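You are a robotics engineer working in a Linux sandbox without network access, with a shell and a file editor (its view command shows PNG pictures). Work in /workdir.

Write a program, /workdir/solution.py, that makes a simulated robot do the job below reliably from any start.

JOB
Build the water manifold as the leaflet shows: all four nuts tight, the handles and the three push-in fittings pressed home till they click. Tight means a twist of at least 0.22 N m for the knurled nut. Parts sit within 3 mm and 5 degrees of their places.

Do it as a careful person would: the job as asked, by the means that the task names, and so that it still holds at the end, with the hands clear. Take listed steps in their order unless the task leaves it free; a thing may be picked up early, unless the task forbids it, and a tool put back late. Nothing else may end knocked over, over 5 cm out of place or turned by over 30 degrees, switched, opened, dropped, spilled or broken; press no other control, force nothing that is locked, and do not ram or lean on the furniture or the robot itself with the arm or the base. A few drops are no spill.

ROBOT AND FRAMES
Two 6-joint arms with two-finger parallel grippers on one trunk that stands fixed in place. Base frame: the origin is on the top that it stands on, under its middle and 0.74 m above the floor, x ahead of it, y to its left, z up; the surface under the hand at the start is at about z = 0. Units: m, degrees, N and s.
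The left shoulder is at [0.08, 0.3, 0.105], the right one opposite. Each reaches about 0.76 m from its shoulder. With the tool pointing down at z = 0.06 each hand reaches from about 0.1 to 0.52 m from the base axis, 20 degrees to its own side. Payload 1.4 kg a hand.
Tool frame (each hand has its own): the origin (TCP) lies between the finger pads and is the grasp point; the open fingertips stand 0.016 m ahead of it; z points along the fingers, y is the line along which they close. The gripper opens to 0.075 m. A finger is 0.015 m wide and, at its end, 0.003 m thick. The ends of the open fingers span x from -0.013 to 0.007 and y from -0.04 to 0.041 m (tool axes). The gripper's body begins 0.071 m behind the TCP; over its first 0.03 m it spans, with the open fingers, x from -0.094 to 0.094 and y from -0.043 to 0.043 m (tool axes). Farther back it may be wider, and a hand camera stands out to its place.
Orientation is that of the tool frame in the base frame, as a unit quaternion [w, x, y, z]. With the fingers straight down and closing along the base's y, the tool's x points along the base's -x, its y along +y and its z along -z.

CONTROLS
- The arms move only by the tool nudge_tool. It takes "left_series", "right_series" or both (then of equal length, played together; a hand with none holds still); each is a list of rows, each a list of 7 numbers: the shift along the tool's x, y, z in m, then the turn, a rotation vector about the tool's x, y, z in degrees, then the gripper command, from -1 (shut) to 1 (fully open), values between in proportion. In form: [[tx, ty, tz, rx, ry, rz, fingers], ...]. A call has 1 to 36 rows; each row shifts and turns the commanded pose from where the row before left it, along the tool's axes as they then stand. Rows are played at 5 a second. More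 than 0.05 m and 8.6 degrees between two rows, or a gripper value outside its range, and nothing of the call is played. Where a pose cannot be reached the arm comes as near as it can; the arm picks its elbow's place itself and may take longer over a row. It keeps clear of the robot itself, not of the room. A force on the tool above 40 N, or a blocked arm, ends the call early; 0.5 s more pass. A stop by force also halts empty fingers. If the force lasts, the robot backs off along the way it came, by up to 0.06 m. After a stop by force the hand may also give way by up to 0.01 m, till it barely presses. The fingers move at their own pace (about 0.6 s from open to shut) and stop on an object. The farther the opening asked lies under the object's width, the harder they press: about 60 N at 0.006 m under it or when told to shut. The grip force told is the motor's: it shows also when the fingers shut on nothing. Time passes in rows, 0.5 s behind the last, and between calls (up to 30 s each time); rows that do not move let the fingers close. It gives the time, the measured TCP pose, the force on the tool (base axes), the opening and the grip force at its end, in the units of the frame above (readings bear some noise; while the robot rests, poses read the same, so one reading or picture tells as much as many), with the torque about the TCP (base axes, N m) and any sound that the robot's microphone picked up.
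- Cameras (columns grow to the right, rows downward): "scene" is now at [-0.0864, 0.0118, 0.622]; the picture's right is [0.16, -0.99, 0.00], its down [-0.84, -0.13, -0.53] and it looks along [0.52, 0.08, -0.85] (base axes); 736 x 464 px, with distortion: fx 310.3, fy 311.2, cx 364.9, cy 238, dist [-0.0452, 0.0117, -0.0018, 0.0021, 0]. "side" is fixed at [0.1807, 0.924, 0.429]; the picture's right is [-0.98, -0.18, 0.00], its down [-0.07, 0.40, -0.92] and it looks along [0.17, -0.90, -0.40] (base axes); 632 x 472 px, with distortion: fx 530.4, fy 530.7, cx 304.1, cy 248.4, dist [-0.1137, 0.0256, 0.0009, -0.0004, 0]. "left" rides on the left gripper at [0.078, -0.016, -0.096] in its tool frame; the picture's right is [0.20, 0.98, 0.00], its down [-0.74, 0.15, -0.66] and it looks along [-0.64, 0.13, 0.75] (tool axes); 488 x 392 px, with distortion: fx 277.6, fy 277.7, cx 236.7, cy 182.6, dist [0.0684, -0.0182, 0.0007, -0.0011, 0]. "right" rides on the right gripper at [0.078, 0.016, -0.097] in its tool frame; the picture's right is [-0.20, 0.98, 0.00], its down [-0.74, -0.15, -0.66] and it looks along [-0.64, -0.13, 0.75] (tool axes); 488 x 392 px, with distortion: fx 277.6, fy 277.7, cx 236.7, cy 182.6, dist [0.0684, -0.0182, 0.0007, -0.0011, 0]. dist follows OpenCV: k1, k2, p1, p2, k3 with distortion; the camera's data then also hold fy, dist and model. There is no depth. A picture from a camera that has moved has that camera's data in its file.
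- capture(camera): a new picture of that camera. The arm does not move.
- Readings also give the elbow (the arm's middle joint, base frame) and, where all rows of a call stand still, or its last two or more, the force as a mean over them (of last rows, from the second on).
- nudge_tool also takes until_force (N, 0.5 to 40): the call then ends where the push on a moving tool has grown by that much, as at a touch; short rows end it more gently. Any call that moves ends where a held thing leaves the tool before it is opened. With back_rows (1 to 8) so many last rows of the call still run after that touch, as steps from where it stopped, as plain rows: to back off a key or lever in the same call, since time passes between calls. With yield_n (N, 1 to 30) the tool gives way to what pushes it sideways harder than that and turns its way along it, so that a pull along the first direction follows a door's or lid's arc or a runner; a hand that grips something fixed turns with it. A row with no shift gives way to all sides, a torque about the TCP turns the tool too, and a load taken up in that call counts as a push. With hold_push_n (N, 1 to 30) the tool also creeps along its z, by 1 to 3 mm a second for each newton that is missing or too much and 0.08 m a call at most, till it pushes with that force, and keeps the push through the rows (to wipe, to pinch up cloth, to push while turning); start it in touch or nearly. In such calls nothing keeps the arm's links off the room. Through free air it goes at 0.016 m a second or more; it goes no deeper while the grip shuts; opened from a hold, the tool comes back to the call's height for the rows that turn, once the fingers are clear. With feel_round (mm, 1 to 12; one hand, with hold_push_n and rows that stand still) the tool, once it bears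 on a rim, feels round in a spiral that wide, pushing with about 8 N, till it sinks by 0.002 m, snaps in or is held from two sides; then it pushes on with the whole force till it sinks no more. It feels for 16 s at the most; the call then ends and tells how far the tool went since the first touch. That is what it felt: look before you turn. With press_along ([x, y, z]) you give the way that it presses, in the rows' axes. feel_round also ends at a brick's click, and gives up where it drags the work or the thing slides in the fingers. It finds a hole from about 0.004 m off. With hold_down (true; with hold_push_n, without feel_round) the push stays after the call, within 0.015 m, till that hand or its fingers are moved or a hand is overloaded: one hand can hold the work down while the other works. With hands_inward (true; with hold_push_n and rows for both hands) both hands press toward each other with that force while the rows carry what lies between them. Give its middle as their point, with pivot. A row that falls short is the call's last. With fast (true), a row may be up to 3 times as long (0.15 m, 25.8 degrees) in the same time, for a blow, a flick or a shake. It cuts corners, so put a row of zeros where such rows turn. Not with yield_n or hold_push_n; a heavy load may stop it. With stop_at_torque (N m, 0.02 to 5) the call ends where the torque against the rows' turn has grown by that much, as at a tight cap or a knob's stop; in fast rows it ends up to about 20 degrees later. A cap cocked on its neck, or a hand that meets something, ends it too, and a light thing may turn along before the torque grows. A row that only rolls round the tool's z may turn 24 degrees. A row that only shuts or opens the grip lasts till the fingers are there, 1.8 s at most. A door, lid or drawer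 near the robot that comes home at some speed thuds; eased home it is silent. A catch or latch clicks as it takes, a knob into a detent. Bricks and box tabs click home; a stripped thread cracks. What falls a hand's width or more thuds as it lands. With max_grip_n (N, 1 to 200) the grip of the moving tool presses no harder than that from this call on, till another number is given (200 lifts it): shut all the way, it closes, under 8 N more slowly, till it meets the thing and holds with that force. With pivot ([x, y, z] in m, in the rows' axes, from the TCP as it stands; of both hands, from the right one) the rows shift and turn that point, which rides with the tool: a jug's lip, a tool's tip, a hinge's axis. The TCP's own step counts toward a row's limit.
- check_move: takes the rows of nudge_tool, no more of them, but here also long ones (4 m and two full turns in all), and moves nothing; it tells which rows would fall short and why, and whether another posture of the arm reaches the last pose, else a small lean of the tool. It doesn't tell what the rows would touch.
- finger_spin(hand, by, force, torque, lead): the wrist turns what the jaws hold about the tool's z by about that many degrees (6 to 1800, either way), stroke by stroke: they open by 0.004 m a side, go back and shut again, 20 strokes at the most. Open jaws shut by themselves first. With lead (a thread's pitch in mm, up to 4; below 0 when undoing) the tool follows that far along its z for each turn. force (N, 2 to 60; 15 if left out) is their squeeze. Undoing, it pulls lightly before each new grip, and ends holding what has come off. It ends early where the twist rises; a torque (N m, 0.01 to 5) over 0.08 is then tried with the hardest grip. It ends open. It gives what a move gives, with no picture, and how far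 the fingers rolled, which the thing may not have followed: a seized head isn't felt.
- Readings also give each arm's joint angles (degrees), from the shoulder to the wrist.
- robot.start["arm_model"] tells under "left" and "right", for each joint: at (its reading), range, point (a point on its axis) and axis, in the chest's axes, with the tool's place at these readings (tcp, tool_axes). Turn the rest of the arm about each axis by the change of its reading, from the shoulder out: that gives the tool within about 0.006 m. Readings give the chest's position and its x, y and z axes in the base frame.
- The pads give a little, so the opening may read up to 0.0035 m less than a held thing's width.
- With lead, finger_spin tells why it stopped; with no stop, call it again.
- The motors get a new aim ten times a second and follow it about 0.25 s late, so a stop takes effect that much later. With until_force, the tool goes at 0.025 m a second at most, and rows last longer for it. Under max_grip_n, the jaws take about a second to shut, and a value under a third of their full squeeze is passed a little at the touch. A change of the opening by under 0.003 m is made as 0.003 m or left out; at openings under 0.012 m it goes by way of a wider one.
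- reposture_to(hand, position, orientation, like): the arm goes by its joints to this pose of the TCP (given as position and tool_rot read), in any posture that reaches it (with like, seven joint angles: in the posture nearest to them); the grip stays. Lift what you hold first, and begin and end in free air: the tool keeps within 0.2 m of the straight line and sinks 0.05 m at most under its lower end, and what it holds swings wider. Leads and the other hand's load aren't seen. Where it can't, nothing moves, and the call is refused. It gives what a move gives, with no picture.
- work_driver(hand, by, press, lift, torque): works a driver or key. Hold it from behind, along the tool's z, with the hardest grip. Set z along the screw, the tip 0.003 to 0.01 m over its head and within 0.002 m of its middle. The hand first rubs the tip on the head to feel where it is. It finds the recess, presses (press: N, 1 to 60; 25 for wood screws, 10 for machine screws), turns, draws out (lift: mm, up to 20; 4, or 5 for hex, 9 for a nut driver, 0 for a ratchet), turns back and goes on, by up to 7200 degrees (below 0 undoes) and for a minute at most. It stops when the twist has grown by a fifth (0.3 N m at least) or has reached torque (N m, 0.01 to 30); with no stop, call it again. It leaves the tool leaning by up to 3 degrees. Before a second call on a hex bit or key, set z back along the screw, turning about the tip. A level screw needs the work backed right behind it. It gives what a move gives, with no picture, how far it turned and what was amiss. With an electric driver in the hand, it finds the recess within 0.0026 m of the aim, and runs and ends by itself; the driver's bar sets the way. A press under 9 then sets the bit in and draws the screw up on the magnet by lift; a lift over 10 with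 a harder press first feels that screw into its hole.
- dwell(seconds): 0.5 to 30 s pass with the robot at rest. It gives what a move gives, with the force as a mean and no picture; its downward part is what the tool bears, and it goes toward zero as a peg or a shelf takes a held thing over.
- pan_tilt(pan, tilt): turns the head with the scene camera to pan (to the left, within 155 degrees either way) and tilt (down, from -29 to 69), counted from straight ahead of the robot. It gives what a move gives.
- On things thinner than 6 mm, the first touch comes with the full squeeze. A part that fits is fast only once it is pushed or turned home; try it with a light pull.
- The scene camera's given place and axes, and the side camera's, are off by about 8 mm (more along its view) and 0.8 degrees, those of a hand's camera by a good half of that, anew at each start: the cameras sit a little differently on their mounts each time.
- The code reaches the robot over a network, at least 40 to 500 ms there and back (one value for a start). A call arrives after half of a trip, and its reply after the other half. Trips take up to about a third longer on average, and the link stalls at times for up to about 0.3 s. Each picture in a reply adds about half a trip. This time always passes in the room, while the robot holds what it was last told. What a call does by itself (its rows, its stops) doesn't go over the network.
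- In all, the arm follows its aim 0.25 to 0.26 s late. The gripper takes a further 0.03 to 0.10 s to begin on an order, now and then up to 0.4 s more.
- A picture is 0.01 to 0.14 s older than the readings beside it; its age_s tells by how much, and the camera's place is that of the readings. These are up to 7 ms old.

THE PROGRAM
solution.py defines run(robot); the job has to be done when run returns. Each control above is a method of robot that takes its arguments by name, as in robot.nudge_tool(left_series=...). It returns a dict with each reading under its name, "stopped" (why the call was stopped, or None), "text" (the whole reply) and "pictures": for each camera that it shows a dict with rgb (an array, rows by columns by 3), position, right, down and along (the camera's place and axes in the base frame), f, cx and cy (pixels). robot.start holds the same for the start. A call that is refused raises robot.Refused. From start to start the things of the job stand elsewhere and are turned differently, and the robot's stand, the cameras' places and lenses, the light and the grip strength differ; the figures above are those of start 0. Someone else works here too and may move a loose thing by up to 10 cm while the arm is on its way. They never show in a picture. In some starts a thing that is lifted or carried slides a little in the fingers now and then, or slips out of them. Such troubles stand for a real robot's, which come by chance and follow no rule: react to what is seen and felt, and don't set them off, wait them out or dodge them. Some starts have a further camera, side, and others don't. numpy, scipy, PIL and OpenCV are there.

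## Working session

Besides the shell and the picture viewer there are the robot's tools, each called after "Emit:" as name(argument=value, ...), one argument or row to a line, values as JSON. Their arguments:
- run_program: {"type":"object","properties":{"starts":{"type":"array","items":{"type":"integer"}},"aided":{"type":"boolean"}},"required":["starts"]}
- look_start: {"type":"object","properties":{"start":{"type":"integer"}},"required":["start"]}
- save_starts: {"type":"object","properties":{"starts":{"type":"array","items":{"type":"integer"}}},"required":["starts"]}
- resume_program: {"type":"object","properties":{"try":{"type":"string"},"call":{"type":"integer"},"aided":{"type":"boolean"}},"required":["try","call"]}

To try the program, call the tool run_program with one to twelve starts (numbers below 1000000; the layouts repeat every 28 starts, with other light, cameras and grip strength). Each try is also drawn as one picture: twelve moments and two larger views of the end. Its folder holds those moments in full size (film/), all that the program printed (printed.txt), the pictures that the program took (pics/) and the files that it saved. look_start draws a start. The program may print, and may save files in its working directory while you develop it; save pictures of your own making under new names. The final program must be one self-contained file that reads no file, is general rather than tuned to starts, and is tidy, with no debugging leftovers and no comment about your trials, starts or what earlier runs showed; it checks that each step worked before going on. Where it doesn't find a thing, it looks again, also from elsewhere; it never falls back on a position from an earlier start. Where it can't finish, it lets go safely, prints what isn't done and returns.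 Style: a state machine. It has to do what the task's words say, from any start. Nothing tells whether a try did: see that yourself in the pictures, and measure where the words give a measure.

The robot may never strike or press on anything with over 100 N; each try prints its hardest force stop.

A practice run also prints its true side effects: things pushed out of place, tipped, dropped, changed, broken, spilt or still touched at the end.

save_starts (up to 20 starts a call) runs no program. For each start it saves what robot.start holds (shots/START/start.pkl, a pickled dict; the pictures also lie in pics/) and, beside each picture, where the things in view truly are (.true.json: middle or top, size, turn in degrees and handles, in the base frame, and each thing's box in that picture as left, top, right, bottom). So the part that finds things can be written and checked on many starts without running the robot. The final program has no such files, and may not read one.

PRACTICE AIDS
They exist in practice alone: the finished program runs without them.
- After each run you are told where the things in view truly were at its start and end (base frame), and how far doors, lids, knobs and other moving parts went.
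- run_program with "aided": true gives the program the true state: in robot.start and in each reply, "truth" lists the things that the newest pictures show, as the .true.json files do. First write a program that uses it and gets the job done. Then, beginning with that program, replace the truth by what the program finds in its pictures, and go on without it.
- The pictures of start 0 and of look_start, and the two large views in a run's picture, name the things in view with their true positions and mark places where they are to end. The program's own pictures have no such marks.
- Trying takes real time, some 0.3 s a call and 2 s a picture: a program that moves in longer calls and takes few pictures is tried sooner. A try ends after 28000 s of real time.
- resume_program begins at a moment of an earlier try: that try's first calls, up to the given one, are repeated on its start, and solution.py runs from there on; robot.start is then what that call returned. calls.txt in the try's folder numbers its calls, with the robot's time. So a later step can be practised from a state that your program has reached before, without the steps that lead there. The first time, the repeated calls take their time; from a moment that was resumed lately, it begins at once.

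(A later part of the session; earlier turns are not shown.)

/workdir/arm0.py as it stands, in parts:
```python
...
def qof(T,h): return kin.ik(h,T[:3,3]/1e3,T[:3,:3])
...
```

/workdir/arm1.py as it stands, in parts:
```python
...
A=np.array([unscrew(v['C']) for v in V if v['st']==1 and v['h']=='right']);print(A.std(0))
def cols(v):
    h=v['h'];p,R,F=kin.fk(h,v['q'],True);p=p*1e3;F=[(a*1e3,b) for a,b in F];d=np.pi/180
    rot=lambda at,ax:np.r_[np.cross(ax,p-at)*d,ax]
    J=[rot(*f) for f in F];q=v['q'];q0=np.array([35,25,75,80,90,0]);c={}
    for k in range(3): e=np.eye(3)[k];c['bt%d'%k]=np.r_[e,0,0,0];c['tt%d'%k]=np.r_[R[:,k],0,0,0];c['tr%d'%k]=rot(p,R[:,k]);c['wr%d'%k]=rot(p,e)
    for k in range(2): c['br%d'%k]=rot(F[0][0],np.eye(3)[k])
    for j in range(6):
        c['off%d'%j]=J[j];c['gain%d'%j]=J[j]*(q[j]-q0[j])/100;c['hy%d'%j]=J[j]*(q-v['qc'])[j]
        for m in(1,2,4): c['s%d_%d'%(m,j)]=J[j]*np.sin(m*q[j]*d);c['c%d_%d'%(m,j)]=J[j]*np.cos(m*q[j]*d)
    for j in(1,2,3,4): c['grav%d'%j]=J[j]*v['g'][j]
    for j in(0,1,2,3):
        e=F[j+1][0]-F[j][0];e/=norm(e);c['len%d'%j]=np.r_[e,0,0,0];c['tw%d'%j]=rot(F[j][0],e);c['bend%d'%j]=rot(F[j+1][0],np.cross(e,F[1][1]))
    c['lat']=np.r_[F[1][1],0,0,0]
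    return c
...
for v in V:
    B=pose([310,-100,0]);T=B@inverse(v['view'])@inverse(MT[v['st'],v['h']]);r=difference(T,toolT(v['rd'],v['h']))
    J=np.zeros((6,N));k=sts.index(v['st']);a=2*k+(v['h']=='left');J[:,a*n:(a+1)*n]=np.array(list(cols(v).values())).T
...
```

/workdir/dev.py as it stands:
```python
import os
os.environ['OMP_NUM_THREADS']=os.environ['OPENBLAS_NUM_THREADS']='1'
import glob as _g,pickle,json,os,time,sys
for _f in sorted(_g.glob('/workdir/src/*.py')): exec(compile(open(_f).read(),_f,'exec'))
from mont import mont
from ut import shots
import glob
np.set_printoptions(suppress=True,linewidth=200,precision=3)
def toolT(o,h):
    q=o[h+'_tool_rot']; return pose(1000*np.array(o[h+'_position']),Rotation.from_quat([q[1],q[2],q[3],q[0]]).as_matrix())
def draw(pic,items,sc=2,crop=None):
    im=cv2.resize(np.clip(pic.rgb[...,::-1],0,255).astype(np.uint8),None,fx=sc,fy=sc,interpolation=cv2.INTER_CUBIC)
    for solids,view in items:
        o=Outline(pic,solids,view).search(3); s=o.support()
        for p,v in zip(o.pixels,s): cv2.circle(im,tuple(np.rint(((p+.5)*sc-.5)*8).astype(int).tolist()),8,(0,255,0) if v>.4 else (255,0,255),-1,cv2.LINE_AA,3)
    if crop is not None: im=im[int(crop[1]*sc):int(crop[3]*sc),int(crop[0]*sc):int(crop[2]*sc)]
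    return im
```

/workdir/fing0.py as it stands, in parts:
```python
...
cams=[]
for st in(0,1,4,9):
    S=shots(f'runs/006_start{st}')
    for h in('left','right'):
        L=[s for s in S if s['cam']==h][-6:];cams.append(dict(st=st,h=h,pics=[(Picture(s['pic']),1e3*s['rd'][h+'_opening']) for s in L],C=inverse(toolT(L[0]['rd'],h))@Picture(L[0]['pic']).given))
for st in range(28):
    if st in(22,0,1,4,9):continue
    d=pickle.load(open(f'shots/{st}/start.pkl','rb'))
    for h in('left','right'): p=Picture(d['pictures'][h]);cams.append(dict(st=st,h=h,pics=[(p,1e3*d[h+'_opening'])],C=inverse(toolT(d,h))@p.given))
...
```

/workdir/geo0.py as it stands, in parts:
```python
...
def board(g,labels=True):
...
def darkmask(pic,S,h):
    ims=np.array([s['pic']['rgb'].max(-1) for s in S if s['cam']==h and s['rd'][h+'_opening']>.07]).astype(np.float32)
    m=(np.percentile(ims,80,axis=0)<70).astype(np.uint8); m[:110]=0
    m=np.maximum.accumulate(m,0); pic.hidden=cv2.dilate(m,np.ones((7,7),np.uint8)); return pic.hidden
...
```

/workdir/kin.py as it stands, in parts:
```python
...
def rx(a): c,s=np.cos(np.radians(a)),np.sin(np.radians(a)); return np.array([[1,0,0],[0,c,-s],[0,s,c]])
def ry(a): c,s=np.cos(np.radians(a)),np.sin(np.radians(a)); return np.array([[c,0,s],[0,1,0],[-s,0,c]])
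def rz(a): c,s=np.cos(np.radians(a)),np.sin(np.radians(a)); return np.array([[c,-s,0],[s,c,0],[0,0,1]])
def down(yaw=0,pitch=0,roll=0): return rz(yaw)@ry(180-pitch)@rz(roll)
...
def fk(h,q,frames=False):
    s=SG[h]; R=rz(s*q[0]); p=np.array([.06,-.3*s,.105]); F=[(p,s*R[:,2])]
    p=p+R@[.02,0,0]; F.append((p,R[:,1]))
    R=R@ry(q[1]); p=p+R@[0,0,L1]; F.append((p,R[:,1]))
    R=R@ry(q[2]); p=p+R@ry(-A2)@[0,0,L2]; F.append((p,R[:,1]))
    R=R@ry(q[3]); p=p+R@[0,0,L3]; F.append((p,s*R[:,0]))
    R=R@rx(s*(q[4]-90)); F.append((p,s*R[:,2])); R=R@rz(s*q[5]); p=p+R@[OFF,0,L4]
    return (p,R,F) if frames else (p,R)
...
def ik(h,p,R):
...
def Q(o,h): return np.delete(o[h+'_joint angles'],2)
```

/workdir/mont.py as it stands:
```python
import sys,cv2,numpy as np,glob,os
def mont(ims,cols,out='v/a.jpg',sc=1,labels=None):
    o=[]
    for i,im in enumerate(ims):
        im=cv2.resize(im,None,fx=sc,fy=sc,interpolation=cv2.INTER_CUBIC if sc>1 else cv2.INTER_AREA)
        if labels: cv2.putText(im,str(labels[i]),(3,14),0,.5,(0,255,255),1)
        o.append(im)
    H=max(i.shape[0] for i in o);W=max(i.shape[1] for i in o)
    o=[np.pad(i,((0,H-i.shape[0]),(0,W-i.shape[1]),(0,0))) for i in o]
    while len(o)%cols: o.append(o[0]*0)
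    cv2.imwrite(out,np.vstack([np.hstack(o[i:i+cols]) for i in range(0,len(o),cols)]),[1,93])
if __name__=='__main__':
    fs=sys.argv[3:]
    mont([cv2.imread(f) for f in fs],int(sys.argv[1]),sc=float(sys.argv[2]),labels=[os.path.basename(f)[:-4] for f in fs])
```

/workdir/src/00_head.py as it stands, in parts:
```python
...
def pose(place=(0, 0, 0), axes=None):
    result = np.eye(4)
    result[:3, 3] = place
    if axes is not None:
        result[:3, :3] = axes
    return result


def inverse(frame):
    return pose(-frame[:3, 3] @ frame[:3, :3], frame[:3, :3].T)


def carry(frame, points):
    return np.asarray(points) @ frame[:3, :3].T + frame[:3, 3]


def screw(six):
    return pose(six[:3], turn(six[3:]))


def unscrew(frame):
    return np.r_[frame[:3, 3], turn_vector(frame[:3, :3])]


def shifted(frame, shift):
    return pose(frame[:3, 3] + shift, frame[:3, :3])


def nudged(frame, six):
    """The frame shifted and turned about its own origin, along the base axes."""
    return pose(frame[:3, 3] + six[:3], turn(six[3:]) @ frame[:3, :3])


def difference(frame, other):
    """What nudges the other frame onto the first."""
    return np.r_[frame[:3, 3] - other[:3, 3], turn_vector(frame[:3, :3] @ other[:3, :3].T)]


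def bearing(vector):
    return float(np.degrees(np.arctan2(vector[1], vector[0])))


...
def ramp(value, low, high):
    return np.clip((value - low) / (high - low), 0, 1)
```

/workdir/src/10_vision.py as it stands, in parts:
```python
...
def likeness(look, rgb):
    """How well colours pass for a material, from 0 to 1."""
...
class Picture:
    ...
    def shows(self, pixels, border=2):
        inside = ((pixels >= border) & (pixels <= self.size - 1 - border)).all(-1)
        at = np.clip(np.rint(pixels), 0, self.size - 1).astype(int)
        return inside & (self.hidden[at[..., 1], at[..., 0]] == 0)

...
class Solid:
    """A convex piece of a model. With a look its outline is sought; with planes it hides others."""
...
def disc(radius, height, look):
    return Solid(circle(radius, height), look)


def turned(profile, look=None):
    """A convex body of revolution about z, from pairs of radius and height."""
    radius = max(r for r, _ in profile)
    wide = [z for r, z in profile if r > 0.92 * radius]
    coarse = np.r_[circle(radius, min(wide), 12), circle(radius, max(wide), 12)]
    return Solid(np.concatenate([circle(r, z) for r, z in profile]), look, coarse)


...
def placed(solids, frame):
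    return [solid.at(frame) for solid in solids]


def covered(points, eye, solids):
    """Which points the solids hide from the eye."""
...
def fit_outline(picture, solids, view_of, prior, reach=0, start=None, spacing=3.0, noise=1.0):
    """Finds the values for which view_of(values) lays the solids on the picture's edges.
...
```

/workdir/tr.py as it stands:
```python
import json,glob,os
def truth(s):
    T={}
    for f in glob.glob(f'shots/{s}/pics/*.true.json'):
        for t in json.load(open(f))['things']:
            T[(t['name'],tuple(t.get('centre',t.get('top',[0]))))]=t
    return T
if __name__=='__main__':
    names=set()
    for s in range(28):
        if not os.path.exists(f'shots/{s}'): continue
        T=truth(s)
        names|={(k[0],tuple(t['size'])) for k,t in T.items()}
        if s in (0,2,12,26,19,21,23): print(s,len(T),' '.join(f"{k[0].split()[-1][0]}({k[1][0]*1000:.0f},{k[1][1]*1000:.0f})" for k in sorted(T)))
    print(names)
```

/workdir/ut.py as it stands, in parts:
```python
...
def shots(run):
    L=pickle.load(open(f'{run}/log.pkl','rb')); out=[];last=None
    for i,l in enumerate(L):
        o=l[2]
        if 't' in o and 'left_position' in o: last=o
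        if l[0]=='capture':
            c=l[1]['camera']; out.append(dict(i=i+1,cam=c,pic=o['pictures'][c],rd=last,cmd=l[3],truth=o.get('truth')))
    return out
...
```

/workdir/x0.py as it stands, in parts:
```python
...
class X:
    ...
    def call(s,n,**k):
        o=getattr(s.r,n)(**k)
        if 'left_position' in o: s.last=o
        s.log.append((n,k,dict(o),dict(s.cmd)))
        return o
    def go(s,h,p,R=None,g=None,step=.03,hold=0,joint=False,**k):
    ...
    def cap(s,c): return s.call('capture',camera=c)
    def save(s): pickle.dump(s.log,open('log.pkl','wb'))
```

```bash
cd /workdir; python3 - <<'E'
s=open('arm1.py').read()
s=s.replace("def cols(v):","""CN={}
for st in(0,1,4,9):
  for h in('left','right'):
    A=np.array([unscrew(v['C']) for v in V if v['st']==st and v['h']==h]);CN[st,h]=screw(np.median(A,0));print(st,h,np.median(A,0),np.median(np.abs(A-np.median(A,0)),0))
for v in V:
    T=v['B']@inverse(v['view']);v['T']=toolT(v['rd'],v['h'])@v['C']@inverse(CN[v['st'],v['h']]);v['q']=qof(v['T'],v['h'])
def cols(v):""").replace("difference(T,toolT(v['rd'],v['h']))","difference(T,v['T'])").replace("for m in(1,2,4)","for m in(2,)[:j]")
open('arm1.py','w').write(s)
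E
python3 arm1.py
```

```text
[0.576 0.737 0.213 0.087 0.097 0.117]
0 left [ 77.676 -15.891 -96.787 -34.272 -27.928  74.715] [0.199 0.629 0.158 0.038 0.071 0.055]
0 right [ 78.799  16.478 -97.026 -29.478 -36.192  96.855] [0.411 0.74  0.16  0.085 0.05  0.05 ]
1 left [ 78.039 -16.588 -97.024 -34.355 -27.949  74.698] [0.553 0.209 0.121 0.055 0.05  0.084]
1 right [ 77.6    16.736 -96.991 -29.501 -36.224  96.794] [0.305 0.563 0.144 0.053 0.059 0.06 ]
4 left [ 77.902 -16.04  -96.667 -34.364 -28.013  74.719] [0.245 0.56  0.132 0.026 0.03  0.034]
4 right [ 78.603  16.8   -96.917 -29.509 -36.279  96.829] [0.257 0.283 0.126 0.034 0.047 0.042]
9 left [ 77.601 -16.893 -96.923 -34.371 -27.991  74.744] [0.542 0.285 0.125 0.092 0.033 0.053]
9 right [ 77.643  16.656 -97.    -29.519 -36.307  96.902] [0.495 0.521 0.164 0.081 0.065 0.05 ]
rms [0.446 0.429 0.273 0.098 0.104 0.092] board [-3.239  0.909  0.045  7.492  2.037  0.387 -0.42   2.923  0.624 -0.739  0.379  0.045  8.29 ] [2.291 2.975 0.314 0.677]
bt0 3.51 g3.0 [ 2.82 -1.22 -4.7   1.02 -1.44  1.65  0.34  0.02]
tt0 1.00 g7.8 [ 0.33 -1.44 -0.92 -0.83 -0.03 -0.65 -0.97 -1.63]
tr0 0.16 g7.8 [ 0.08  0.08  0.18  0.02  0.19 -0.05  0.3  -0.17]
wr0 0.20 g5.8 [-0.21 -0.02 -0.21 -0.17 -0.16 -0.02 -0.21 -0.19]
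bt1 4.81 g5.1 [ 1.59 -2.44 -3.72  1.84 -0.24 -2.47 -6.76  6.41]
tt1 0.82 g7.7 [ 0.6  -0.54  0.7  -1.19  1.01 -0.25  0.76 -0.96]
tr1 0.09 g6.1 [-0.07  0.16  0.06  0.03 -0.04  0.03 -0.1   0.02]
wr1 0.31 g6.3 [-0.49 -0.34 -0.27  0.03 -0.26 -0.13 -0.3  -0.04]
bt2 1.40 g3.7 [-1.74  0.41 -0.76  0.71 -1.01  0.77  1.07  0.39]
wr2 0.19 g3.3 [ 0.1   0.14  0.03  0.09  0.   -0.03  0.2   0.22]
br0 0.23 g5.7 [ 0.07 -0.02 -0.15 -0.2   0.2  -0.15 -0.22 -0.36]
br1 1.05 g7.8 [-0.7  -1.09 -1.23 -1.06 -0.91 -0.65 -0.41 -1.72]
gain0 0.46 g6.6 [-0.29  0.55 -0.41  0.13 -0.7  -0.33 -0.27 -0.41]
hy0 0.43 g7.7 [0.45 0.41 0.38 0.69 0.18 0.05 0.37 0.51]
off1 0.97 g7.7 [0.33 0.87 0.69 1.18 0.7  0.28 0.62 1.9 ]
gain1 0.15 g2.8 [ 0.02  0.09  0.17 -0.02  0.04  0.1   0.1   0.03]
hy1 0.05 g5.0 [ 0.06 -0.01  0.    0.02  0.07  0.04  0.01  0.02]
off2 0.44 g5.7 [ 0.43  0.64  0.25 -0.15 -0.09  0.63  0.11  0.05]
gain2 0.31 g6.0 [-0.12 -0.23 -0.29 -0.34 -0.21 -0.23 -0.17 -0.43]
off3 1.33 g7.8 [ 0.53  0.76 -3.23 -0.47 -0.82  1.19  0.13  0.2 ]
s2_3 0.23 g5.5 [ 0.34 -0.05  0.23 -0.11  0.32 -0.01  0.01  0.  ]
hy4 0.20 g6.1 [-0.14 -0.29  0.08  0.   -0.02 -0.2   0.07  0.28]
c2_4 1.87 g6.7 [ 0.23 -2.04  1.81  1.1  -0.27 -2.45  2.32  1.81]
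off5 2.38 g7.3 [-0.21 -0.39  1.33  1.4   1.68  0.65  4.16  4.1 ]
hy5 0.22 g7.2 [0.31 0.2  0.1  0.09 0.28 0.28 0.18 0.09]
s2_5 0.04 g5.0 [-0.02 -0.03  0.   -0.01  0.07 -0.02  0.05  0.01]
grav3 0.45 g6.6 [-0.    0.49  0.06  0.45  0.18  0.61  0.58  0.39]
grav4 2.13 g6.9 [ 0.59 -1.54  3.22  1.13  2.15  0.82  2.12  2.65]
tw0 0.17 g4.0 [-0.15 -0.17  0.2   0.02 -0.02 -0.11 -0.01  0.06]
bend0 0.68 g6.1 [ 0.06 -0.81 -0.03  0.5   0.7  -0.48 -0.75  0.81]
tw1 0.20 g5.9 [-0.02  0.08 -0.06  0.37 -0.14 -0.15  0.19  0.06]
bend1 0.09 g3.5 [ 0.09 -0.06 -0.04 -0.02  0.02  0.01  0.06  0.09]
len2 0.66 g3.1 [-0.25  0.69  0.57  0.68  0.04  0.03  0.11 -0.07]
tw2 0.17 g3.6 [-0.01  0.15  0.04  0.14  0.2   0.04 -0.06  0.11]
bend2 0.15 g4.4 [ 0.01  0.12 -0.11 -0.06  0.01 -0.08  0.25 -0.02]
len3 1.25 g4.7 [-1.11 -1.36 -1.13 -0.26 -0.35  0.79 -1.51  0.02]
tw3 0.92 g3.4 [-0.52  0.49 -0.02  0.85  0.74  0.48  0.36 -0.84]
lat 1.28 g4.6 [-1.09  1.65 -0.27  0.62 -0.97  0.45 -0.69 -1.29]
```

```bash
cd /workdir; cat kin.py x0.py > solution.py; cat >> solution.py <<'E'
def path(x,h,P,**k):
    p0,R0=x.cmd[h];rows=[]
    for pn,Rn in P:
        rows.append([*map(float,R0.T@(pn-p0)),*map(float,np.degrees(Rot.from_matrix(R0.T@Rn).as_rotvec())),x.g[h]]); p0,R0=pn,Rn
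    x.cmd[h]=(p0,R0); return x.call('nudge_tool',**{h+'_series':rows},**k)
def run(robot):
    x=X(robot); x.quiet=True; h='right'
    rng=np.random.default_rng(1)
    try:
        x.go(h,[.3,-.3,.22],down(0,20),joint=True)
        for p,yaw in (([.27,-.14,.14],30),([.3,-.08,.13],70),([.28,-.12,.13],10)):
            x.go(h,p,down(yaw),joint=True); x.cap(h)
            for t in (.5,.5,1,3): x.call('dwell',seconds=t)
            x.cap(h)
        p,R=x.cmd[h]; q0=ik(h,p,R)
        for j in range(6):
            for d in (.3,.6,.9,1.2,1.5,1.2,.9,.6,.3,0):
                q=q0.copy(); q[j]+=d*(-1 if j in(1,2) else 1); path(x,h,[fk(h,q)]*2)
                if d in(1.5,0) or j==0: x.cap(h)
        for amp,n,rep in ((0,0,1),(1.5,8,1),(1.5,8,2),(1.0,14,2),(2.5,16,1)):
            for k in range(8):
                q=ik(h,p+rng.uniform(-.003,.003,3),R)
                path(x,h,[fk(h,q+amp*np.array([.5,.7,-.7,1,1,1])*(1-i/n)*(-1)**i) for i in range(n) for _ in range(rep)]+[fk(h,q)]*3)
                if k%2: x.cap(h)
    finally: x.save()
E
```

```text
(no output)
```

Emit:
run_program(
  starts=[0,9],
)

```text
start 0: the program ran to its end; ended at 246 s after 162 calls; force stops 0; side effects: none; picture: runs/007_start0/film.png
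truly, at the start (base frame, m): valve cartridge middle [0.395, 0.151, 0.033], turned -92.0 degrees; packing ring middle [0.162, 0.099, 0.005], turned -66.0 degrees; valve cartridge middle [0.379, -0.336, 0.033], turned -101.0 degrees; packing ring middle [0.245, 0.184, 0.005], turned -79.0 degrees; valve cartridge middle [0.507, 0.199, 0.033], turned -63.0 degrees; packing ring middle [0.261, 0.136, 0.005], turned -74.0 degrees; valve cartridge middle [0.341, -0.452, 0.033], turned -93.0 degrees; packing ring middle [0.442, 0.185, 0.005], turned -74.0 degrees; knurled nut middle [0.38, 0.284, 0.014], turned -103.0 degrees; valve handle middle [0.228, 0.364, 0.011], turned -86.0 degrees; knurled nut middle [0.301, -0.332, 0.014], turned -79.0 degrees; valve handle middle [0.224, 0.448, 0.011], turned -126.0 degrees; knurled nut middle [0.443, 0.369, 0.014], turned -94.0 degrees; valve handle middle [0.45, -0.328, 0.011], turned -100.0 degrees; knurled nut middle [0.189, -0.351, 0.014], turned -54.0 degrees; valve handle middle [0.482, -0.41, 0.011], turned -77.0 degrees
truly, at the end (base frame, m): valve cartridge middle [0.395, 0.151, 0.033], turned -92.0 degrees; packing ring middle [0.162, 0.099, 0.005], turned -66.0 degrees; valve cartridge middle [0.379, -0.336, 0.033], turned -101.0 degrees; packing ring middle [0.245, 0.184, 0.005], turned -79.0 degrees; valve cartridge middle [0.507, 0.199, 0.033], turned -63.0 degrees; packing ring middle [0.261, 0.136, 0.005], turned -74.0 degrees; valve cartridge middle [0.341, -0.452, 0.033], turned -93.0 degrees; packing ring middle [0.442, 0.185, 0.005], turned -74.0 degrees; knurled nut middle [0.38, 0.284, 0.014], turned -103.0 degrees; valve handle middle [0.228, 0.364, 0.011], turned -86.0 degrees; knurled nut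 middle [0.301, -0.332, 0.014], turned -79.0 degrees; valve handle middle [0.224, 0.448, 0.011], turned -126.0 degrees; knurled nut middle [0.443, 0.369, 0.014], turned -94.0 degrees; valve handle middle [0.45, -0.328, 0.011], turned -100.0 degrees; knurled nut middle [0.189, -0.351, 0.014], turned -54.0 degrees; valve handle middle [0.482, -0.41, 0.011], turned -77.0 degrees

start 9: the program ran to its end; ended at 267 s after 162 calls; force stops 0; side effects: none; picture: runs/007_start9/film.png
truly, at the start (base frame, m): valve cartridge middle [0.377, 0.135, 0.033], turned -101.0 degrees; packing ring middle [0.182, 0.112, 0.005], turned -60.0 degrees; valve cartridge middle [0.452, -0.219, 0.033], turned -108.0 degrees; packing ring middle [0.12, 0.154, 0.005], turned -124.0 degrees; valve cartridge middle [0.433, 0.182, 0.033], turned -111.0 degrees; packing ring middle [0.288, 0.108, 0.005], turned -71.0 degrees; valve cartridge middle [0.411, -0.403, 0.033], turned -98.0 degrees; packing ring middle [0.326, 0.158, 0.005], turned -75.0 degrees; knurled nut middle [0.362, 0.267, 0.014], turned -77.0 degrees; valve handle middle [0.199, 0.287, 0.011], turned -52.0 degrees; knurled nut middle [0.297, -0.33, 0.014], turned -110.0 degrees; valve handle middle [0.367, 0.448, 0.011], turned -127.0 degrees; knurled nut middle [0.467, 0.359, 0.014], turned -97.0 degrees; valve handle middle [0.479, -0.285, 0.011], turned -74.0 degrees; knurled nut middle [0.338, -0.408, 0.014], turned -97.0 degrees; valve handle middle [0.414, -0.332, 0.011], turned -118.0 degrees
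truly, at the end (base frame, m): valve cartridge middle [0.377, 0.135, 0.033], turned -101.0 degrees; packing ring middle [0.182, 0.112, 0.005], turned -60.0 degrees; valve cartridge middle [0.452, -0.219, 0.033], turned -108.0 degrees; packing ring middle [0.12, 0.154, 0.005], turned -124.0 degrees; valve cartridge middle [0.433, 0.182, 0.033], turned -111.0 degrees; packing ring middle [0.288, 0.108, 0.005], turned -71.0 degrees; valve cartridge middle [0.411, -0.403, 0.033], turned -98.0 degrees; packing ring middle [0.326, 0.158, 0.005], turned -75.0 degrees; knurled nut middle [0.362, 0.267, 0.014], turned -77.0 degrees; valve handle middle [0.199, 0.287, 0.011], turned -52.0 degrees; knurled nut middle [0.297, -0.33, 0.014], turned -110.0 degrees; valve handle middle [0.367, 0.448, 0.011], turned -127.0 degrees; knurled nut middle [0.467, 0.359, 0.014], turned -97.0 degrees; valve handle middle [0.479, -0.285, 0.011], turned -74.0 degrees; knurled nut middle [0.338, -0.408, 0.014], turned -97.0 degrees; valve handle middle [0.414, -0.332, 0.011], turned -118.0 degrees
```

```bash
cd /workdir; cat > dyn0.py <<'E'
from dev import *
import kin
from geo0 import board,darkmask
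G,_=pickle.load(open('geo1.pkl','rb'));M=board(G);MT=pickle.load(open('mounts.pkl','rb'));h='right'
np.set_printoptions(precision=2)
qof=lambda T:kin.ik(h,T[:3,3]/1e3,T[:3,:3])
for st in(0,9):
    run=sorted(glob.glob(f'runs/*_start{st}'))[-1];L=pickle.load(open(run+'/log.pkl','rb'));S6=shots(f'runs/006_start{st}');mk=darkmask(Picture(S6[5]['pic']),S6,h)
    R=[]
    for l in L:
        if l[0]=='capture':
            pic=Picture(l[2]['pictures'][h]);pic.hidden=mk;T=R[-1]['T'];f=fit_outline(pic,M,lambda v:inverse(nudged(T,v)@MT[st,h])@pose([310,-100,6]),np.diag([12,12,8,3,3,3.])**2,reach=36)
            R[-1]['true']=f.values;R[-1]['tq']=qof(nudged(T,f.values))-R[-1]['q'];R[-1]['C']=unscrew(inverse(T)@pic.given)
        else: T=toolT(l[2],h);R.append(dict(n=l[0],t=l[2]['t'],T=T,q=qof(T),qr=kin.Q(l[2],h),qc=kin.ik(h,*l[3][h]),e=T[:3,3]-1e3*l[3][h][0]))
    for r in R[1:11 if st==0 else 6]:print(r['n'][:3],r['t'],r['e'],r['qr']-r['qc'],r.get('true',''),r.get('C',''))
    for j in range(6):
        W=R[15+10*j:26+10*j];sg=-1 if j in(1,2) else 1;print(j,sg*np.array([w['qr'][j]-W[0]['qc'][j] for w in W]),np.array([w['tq'][j] for w in W if 'tq' in w]))
    for k in range(5):
        W=R[76+8*k:84+8*k];print(k,np.mean([w['e'] for w in W],0),np.std([w['e'] for w in W],0),np.std([w['qr']-w['qc'] for w in W],0),np.std([w['true'] for w in W if 'true' in w],0))
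E
python3 dyn0.py
```

```text
nud 3.9 [-0.4 -0.1  0.2] [-0.06 -0.11  0.18 -0.07 -0.3  -0.06] [ 2.44 -2.44 -2.64 -0.98 -0.27  0.79] [ 78.91  16.74 -97.13 -29.39 -36.1   96.82]
dwe 5.0 [ 0.  -0.2  0.2] [-0.16 -0.21  0.18 -0.17 -0.2  -0.06]  
dwe 6.1 [ 0.  -0.1  0.2] [-0.16 -0.21  0.18 -0.17 -0.2  -0.06]  
dwe 7.6 [ 0.  -0.1  0.2] [-0.16 -0.21  0.18 -0.17 -0.2  -0.06]  
dwe 11.2 [0.  0.  0.3] [-0.16 -0.21  0.08 -0.17 -0.2  -0.06] [ 2.1  -2.45 -2.67 -0.88 -0.14  0.81] [ 79.12  16.7  -96.98 -29.49 -36.15  96.88]
nud 13.0 [0.2 0.2 0. ] [ 0.   -0.18  0.12 -0.24  0.    0.3 ] [ 2.46 -2.73 -2.45 -1.01 -0.22  0.77] [ 78.61  17.31 -97.2  -29.57 -36.12  96.84]
dwe 14.1 [0.  0.  0.1] [ 0.   -0.18  0.12 -0.14  0.    0.3 ]  
dwe 15.2 [0.  0.  0.1] [ 0.   -0.18  0.12 -0.14  0.    0.3 ]  
dwe 16.7 [0.  0.1 0.1] [ 0.   -0.18  0.12 -0.14  0.    0.3 ]  
dwe 20.3 [0.  0.1 0.1] [ 0.   -0.18  0.12 -0.14  0.    0.3 ] [ 2.55 -2.58 -2.46 -1.01 -0.22  0.78] [ 78.49  17.25 -97.2  -29.57 -36.1   96.89]
0 [0.13 0.23 0.53 0.83 1.13 1.33 1.23 1.13 0.83 0.63 0.33] [ 0.12 -0.04 -0.06 -0.13 -0.03 -0.06  0.04  0.13  0.31  0.22  0.26]
1 [-0.21 -0.01 -0.01  0.19  0.49  0.79  0.79  0.69  0.49  0.49  0.29] [0.53 0.74 0.58]
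2 [ 0.04  0.34  0.64  0.84  0.84  1.54  1.24  0.84  0.44  0.24 -0.16] [-0.1  -0.35 -0.28]
3 [-0.18  0.12  0.12  0.52  0.92  1.02  0.92  1.02  0.62  0.62  0.02] [0.26 0.17 0.1 ]
4 [0.  0.1 0.5 0.5 0.8 1.1 1.1 1.  0.8 0.8 0.3] [0.9  0.77 0.88]
5 [0.03 0.03 0.23 0.73 0.73 1.23 1.33 1.23 1.03 0.73 0.53] [-0.87 -0.8  -0.86]
0 [ 0.8   0.2  -0.73] [1.03 0.76 1.17] [0.18 0.27 0.21 0.16 0.   0.13] [0.52 0.58 0.11 0.04 0.05 0.15]
1 [ 0.05  0.36 -0.27] [0.42 0.48 0.33] [0.05 0.08 0.1  0.07 0.12 0.05] [0.11 0.16 0.09 0.04 0.08 0.05]
2 [ 0.17  1.2  -0.32] [0.55 0.41 0.37] [0.05 0.08 0.12 0.08 0.06 0.12] [0.24 0.13 0.04 0.03 0.08 0.06]
3 [0.04 1.62 0.01] [0.45 0.37 0.36] [0.06 0.1  0.15 0.12 0.09 0.14] [0.21 0.25 0.06 0.04 0.08 0.04]
4 [-0.1   1.96  0.2 ] [0.22 0.28 0.51] [0.06 0.08 0.09 0.07 0.09 0.11] [0.12 0.17 0.16 0.03 0.02 0.03]
nud 4.1 [0.2 0.1 1.4] [ 0.04 -0.41  0.08 -0.17  0.   -0.16] [-2.72  3.07  1.22  0.62  0.96 -2.28] [ 77.62  17.49 -97.15 -29.65 -36.29  96.97]
dwe 5.5 [0.2 0.4 1.5] [ 0.04 -0.51  0.08 -0.27 -0.1  -0.16]  
dwe 6.7 [0.2 0.4 1.4] [ 0.04 -0.51  0.08 -0.27 -0.1  -0.16]  
dwe 8.3 [0.1 0.4 1.4] [ 0.04 -0.51  0.18 -0.27 -0.1  -0.16]  
dwe 12.0 [0.1 0.4 1.3] [ 0.04 -0.41  0.18 -0.27 -0.1  -0.16] [-2.1   3.24  0.55  0.17  0.75 -1.95] [ 77.72  17.41 -97.06 -29.52 -36.33  96.96]
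0 [0.33 0.43 0.53 0.73 1.13 1.33 1.23 0.93 0.83 0.43 0.23] [ 0.41 -0.74 -0.57 -0.84 -0.25 -0.14 -0.38 -0.32 -0.26 -0.17  0.1 ]
1 [-0.11  0.19  0.19  0.49  0.99  1.49  1.39  0.89  0.89  0.49  0.49] [ 0.6   0.68 -1.36]
2 [-0.16  0.04  0.64  0.74  0.94  1.04  1.04  0.84  0.54  0.64  0.04] [ 1.48 -0.65 -0.12]
3 [0.12 0.12 0.12 0.62 1.02 1.02 1.12 1.02 0.92 0.32 0.32] [-0.23 -0.2   0.33]
4 [0.  0.1 0.2 0.6 1.  1.  1.  0.9 0.7 0.7 0.3] [-0.88 -0.84 -1.03]
5 [-0.27  0.13  0.53  0.53  0.93  1.23  1.23  1.23  1.03  0.63  0.43] [0.96 1.2  1.05]
0 [ 0.08  0.02 -0.29] [0.91 0.65 0.95] [0.17 0.27 0.21 0.15 0.1  0.25] [0.63 0.58 0.32 0.24 0.24 0.28]
1 [-0.54  0.17 -0.14] [0.37 0.31 0.31] [0.06 0.09 0.16 0.12 0.06 0.08] [0.67 0.1  0.4  0.13 1.03 0.68]
2 [-0.25  0.86 -0.12] [0.23 0.42 0.45] [0.07 0.13 0.17 0.14 0.12 0.14] [1.02 0.75 0.37 0.4  0.33 0.55]
3 [-0.64  1.27 -0.06] [0.29 0.44 0.37] [0.07 0.12 0.09 0.06 0.07 0.1 ] [0.42 1.03 0.45 0.38 0.41 0.15]
4 [-0.48  1.41  0.7 ] [0.37 0.16 0.37] [0.06 0.06 0.1  0.11 0.07 0.06] [0.44 0.44 0.45 0.13 0.1  0.32]
```

```bash
cd /workdir
cat > src/20_models.py <<'E'
# ---------------------------------------------------------------------------- what the things look like

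DECK = 18.0
ROW, SEAT, SOCKET = 45.0, 40.0, 112.0
PIPE_Z, SEAT_Z, SOCKET_Z = DECK + 21.3, DECK + 62.6, DECK + 55.0
COLLETS = {"vent": (ROW, SOCKET, 11.4, 6.75), "gauge": (ROW, -SOCKET, 9.85, 5.2), "arrester": (-ROW, -SOCKET, 12.85, 8.3)}


def block(low, high, look=None):
    corners = np.array(list(itertools.product(*zip(low, high))), float)
    return Solid(corners, look, corners)


def board_solids():
    """The bare manifold: x runs from the cold to the hot pipe, z = 0 is the bench."""
    solids = []
    for side, colour, label in ((1, "red", 11.05), (-1, "blue", -78.95)):
        x = side * ROW
        pipe = pose([x, 0, PIPE_Z], rx(-90))
        solids.append(rod(12.3, -137, 137, "brass").at(pipe))
        solids.append(Solid([[label + a, SOCKET + b, DECK] for a in (-7.9, 7.9) for b in (-19.85, 19.85)], colour))
        for end in (-1, 1):
            solids.append(rod(14.1, end * 136.2, end * 155.7, colour).at(pipe))
            solids.append(block([x - 16.3, end * 78 - 4.9, DECK], [x + 16.3, end * 78 + 4.9, DECK + 35], colour))
            solids += placed([rod(7.5, 0, 27.5), rod(7.5, 27.5, 48, colour)],
                             pose([x, end * SEAT, DECK + 15.5], ry(90 * side)))
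            solids += placed([rod(17.5, DECK + 6, DECK + 48), rod(14.3, DECK + 48, SEAT_Z),
                              disc(11.6, SEAT_Z, "dark"), disc(14.3, SEAT_Z, "any")], pose([x, end * SEAT, 0]))
    for x, y, outer, inner in COLLETS.values():
        solids += placed([rod(outer + 3, DECK + 6, SOCKET_Z - 5), disc(outer, SOCKET_Z, "grey"),
                          disc(inner, SOCKET_Z - 0.7, "not grey")], pose([x, y, 0]))
    return solids


BOARD = board_solids()


@dataclass
class Kind:
    """A sort of part, a body of revolution with z = 0 at its lower end."""
    name: str
    solids: list
    patches: list       # what a search looks for: look, height, inner and outer radius
    radius: float
    height: float
    rest: float = 0.0   # height of its lower end where it waits

    def seen_at(self, place):
        return placed(self.solids, pose([*place[:2], self.rest]))


def handle(colour):
    return Kind(colour + " handle", [turned([(19, 0), (19, 19), (16, 22)], colour), disc(6.5, 22, "not " + colour)],
                [(colour, 21, 10, 15), (colour, 8, 0, 12), ("not " + colour, 22, 0, 3)], 19, 22)


CARTRIDGE = Kind("cartridge", [rod(11, 0, 24, "brass"), rod(14, 24, 27, "brass"), rod(6.5, 27, 54, "any"),
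                               turned([(5.5, 54), (5.5, 64), (4, 66)], "any")],
                 [("brass", 4, 0, 7), ("brass", 14, 0, 8), ("not brass", 60, 0, 4)], 14, 66)
RING = Kind("ring", [rod(13.5, 0, 9), disc(13.5, 9, "not dark"), disc(7.5, 9, "dark")],
            [("grey", 9, 9.5, 12)], 13.5, 9)
NUT = Kind("nut", [turned([(20, 0), (20, 25)], "any"), disc(18.5, 27, "grey"), disc(7.5, 27, "dark")],
           [("grey", 27, 11, 16)], 20, 27)
RED, BLUE = handle("red"), handle("blue")
GAUGE = Kind("gauge", [rod(25, 32, 52, "dark"), disc(23.5, 52, "not dark")],
             [("grey", 52, 0, 20), ("not dark", 52, 0, 20)], 25, 52, 8)
VENT = Kind("vent", [rod(15, 28, 62, "brass"), rod(5, 62, 70, "dark")],
            [("brass", 34, 0, 11), ("brass", 46, 0, 11), ("not brass", 69, 0, 3)], 15, 70, 8)
ARRESTER = Kind("arrester", [turned([(9, 28), (14, 34), (14, 102), (9, 108)], "copper")],
                [("copper", 40, 0, 9), ("copper", 70, 0, 9), ("copper", 95, 0, 9)], 14, 108, 8)
KINDS = (CARTRIDGE, RING, NUT, RED, BLUE, GAUGE, VENT, ARRESTER)

LEAFLET_SIZE, LEAFLET_LEAN = (400.0, 280.0), 20.0


def leaflet_solids():
    """The card: its foot lies along y and it leans toward +x."""
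    width, height = LEAFLET_SIZE
    face = Solid([[0, y, z] for y in (-width / 2, width / 2) for z in (0, height)], "any")
    return placed([face, block([0, -width / 2, 0], [4, width / 2, height])], pose(axes=ry(LEAFLET_LEAN)))


LEAFLET = leaflet_solids()


E
cat > src/30_find.py <<'E'
# ---------------------------------------------------------------------------- finding things

class Overview:
    """A picture laid flat on level planes, over a grid of places on the bench."""

    def __init__(self, picture, low, high, cell):
        self.picture, self.cell = picture, cell
        self.grid = np.stack(np.meshgrid(*(np.arange(a, b, cell) for a, b in zip(low, high)), indexing="ij"), -1)
        self.layers = {}

    def layer(self, look, height):
        if height not in self.layers:
            points = np.dstack([self.grid, np.full(self.grid.shape[:2], height)])
            pixels = self.picture.pixels(points)
            self.layers[height] = self.picture.colours(pixels), self.picture.shows(pixels)
        colours, shown = self.layers[height]
        found = 1 - likeness(look[4:], colours) if look.startswith("not ") else likeness(look, colours)
        return (found * shown).astype(np.float32)

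    def patch(self, look, height, inner, outer):
        line = np.arange(-np.ceil(outer / self.cell), np.ceil(outer / self.cell) + 1) * self.cell
        radius = np.hypot(*np.meshgrid(line, line))
        kernel = ramp(radius, outer + self.cell / 2, outer - self.cell / 2)
        if inner:
            kernel *= ramp(radius, inner - self.cell / 2, inner + self.cell / 2)
        return cv2.filter2D(self.layer(look, height), -1, kernel / kernel.sum())

    def peaks(self, score, least, apart, most):
        score, found = score.copy(), []
        while len(found) < most and score.max() > least:
            place = self.grid[np.unravel_index(score.argmax(), score.shape)]
            found.append((place, float(score.max())))
            score[norm(self.grid - place, axis=-1) < apart] = 0
        return found


def on_bench(values):
    return pose([values[0], values[1], 0], rz(values[2]))


def find_board(picture):
    """The board's x, y and heading, or None."""
    view = Overview(picture, (-100, -600), (800, 600), 5.0)
    marks = [(colour, side * ROW, y) for side, colour in ((1, "red"), (-1, "blue")) for y in (-146, -78, 78, 146)]
    marks += [("brass", side * ROW, y) for side in (1, -1) for y in (-112, -40, 0, 40, 112)]
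    maps = {look: cv2.GaussianBlur(view.layer(look, PIPE_Z + 4), (0, 0), 1.2) for look in ("red", "blue", "brass")}
    best = (0.0, None)
    for heading in range(-180, 180, 3):
        score = sum(np.roll(maps[look], -np.rint((rz(heading) @ [x, y, 0])[:2] / view.cell).astype(int), (0, 1))
                    for look, x, y in marks)
        if score.max() >= best[0]:
            best = (score.max(), np.r_[view.grid[np.unravel_index(score.argmax(), score.shape)], heading])
    board = on_bench(best[1])
    fit = fit_outline(picture, BOARD, lambda v: inverse(picture.camera) @ nudged(board, v),
                      np.diag([10, 10, 10, 0.7, 0.7, 3]) ** 2, reach=9, spacing=2)
    return (nudged(board, fit.values), fit) if fit.share > 0.45 else None


def candidates(view, kind, scenery, most=14):
    """Places where a part of this kind seems to stand, each with a score from 0 to 1."""
    picture = view.picture
    score = np.prod([view.patch(look, kind.rest + z, inner, outer) for look, z, inner, outer in kind.patches], 0)
    score = np.maximum(score, 0) ** (1 / len(kind.patches))
    score *= ramp(view.patch("wood", kind.rest + kind.height / 3, kind.radius + 8, kind.radius + 18), 0.1, 0.5)
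    found = []
    for place, colour in view.peaks(score, 0.2, 14, 3 * most):
        frame = pose([*place, kind.rest])
        if len(found) == most or covered(carry(frame, [[0, 0, kind.height]]), picture.camera[:3, 3], scenery)[0]:
            continue
        fit = fit_outline(picture, kind.solids, lambda v: inverse(picture.camera) @ shifted(frame, [*v, 0]),
                          np.eye(2) * 4.0 ** 2, spacing=1.5)
        found.append((place + fit.values, colour, fit.share))
    return found


E
cat > det0.py <<'E'
from dev import *
from tr import truth
ims=[]
for st in map(int,sys.argv[1:]):
    d=pickle.load(open(f'shots/{st}/start.pkl','rb'));pic=Picture(d['pictures']['scene']);t=time.time()
    B,f=find_board(pic);B0=on_bench([B[0,3],B[1,3],bearing(B[:3,0])]);pic.camera=B0@inverse(B)@pic.camera
    ov=Overview(pic,(-150,-650),(820,650),3.);items=[(BOARD,inverse(pic.camera)@B0),(LEAFLET,inverse(pic.camera)@B0@pose([220,60,0]))];print(st,unscrew(B),f.share)
    for k in KINDS:
        c=sorted(candidates(ov,k,placed([block([-95,-160,0],[95,160,45])],B0)),key=lambda c:-c[1]*c[2]);n={'red handle':2,'blue handle':2}.get(k.name,1 if k.rest else 4)
        print(' ',k.name,' '.join('(%.0f,%.0f %.2f %.2f)'%(*p,a,b) for p,a,b in c[:n+1]))
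        items+=[(k.seen_at(p),inverse(pic.camera)) for p,a,b in c[:n]]
    print(time.time()-t);ims.append(draw(pic,items,sc=3.5,crop=(100,20,640,340)))
mont(ims,1)
E
python3 det0.py 4
```

```text
4 [295.79  -93.886   4.561   0.176   0.209   0.035] 0.7975229025901838
  cartridge (359,-296 1.00 0.82) (430,185 1.00 0.81) (398,-429 1.00 0.81) (432,93 1.00 0.73) (284,-145 1.00 0.45)
  ring (358,285 1.00 0.37) (319,-412 1.00 0.36) (403,399 1.00 0.32) (483,-162 1.00 0.31) (557,334 1.00 0.31)
  nut (393,393 1.00 0.91) (346,277 1.00 0.79) (480,-163 1.00 0.49) (481,-151 1.00 0.42) (471,-156 1.00 0.39)
  red handle (471,-299 0.89 0.85) (462,-399 0.86 0.81) (472,-300 0.55 0.83)
  blue handle (296,414 0.95 0.96) (238,295 0.93 0.98) (265,-268 0.57 0.20)
  gauge (483,110 1.00 0.27) (485,-79 1.00 0.22)
  vent (456,266 0.99 0.76) (458,268 0.89 0.76)
  arrester (458,-220 0.99 0.90) (455,-218 1.00 0.84)
1.562469244003296
```

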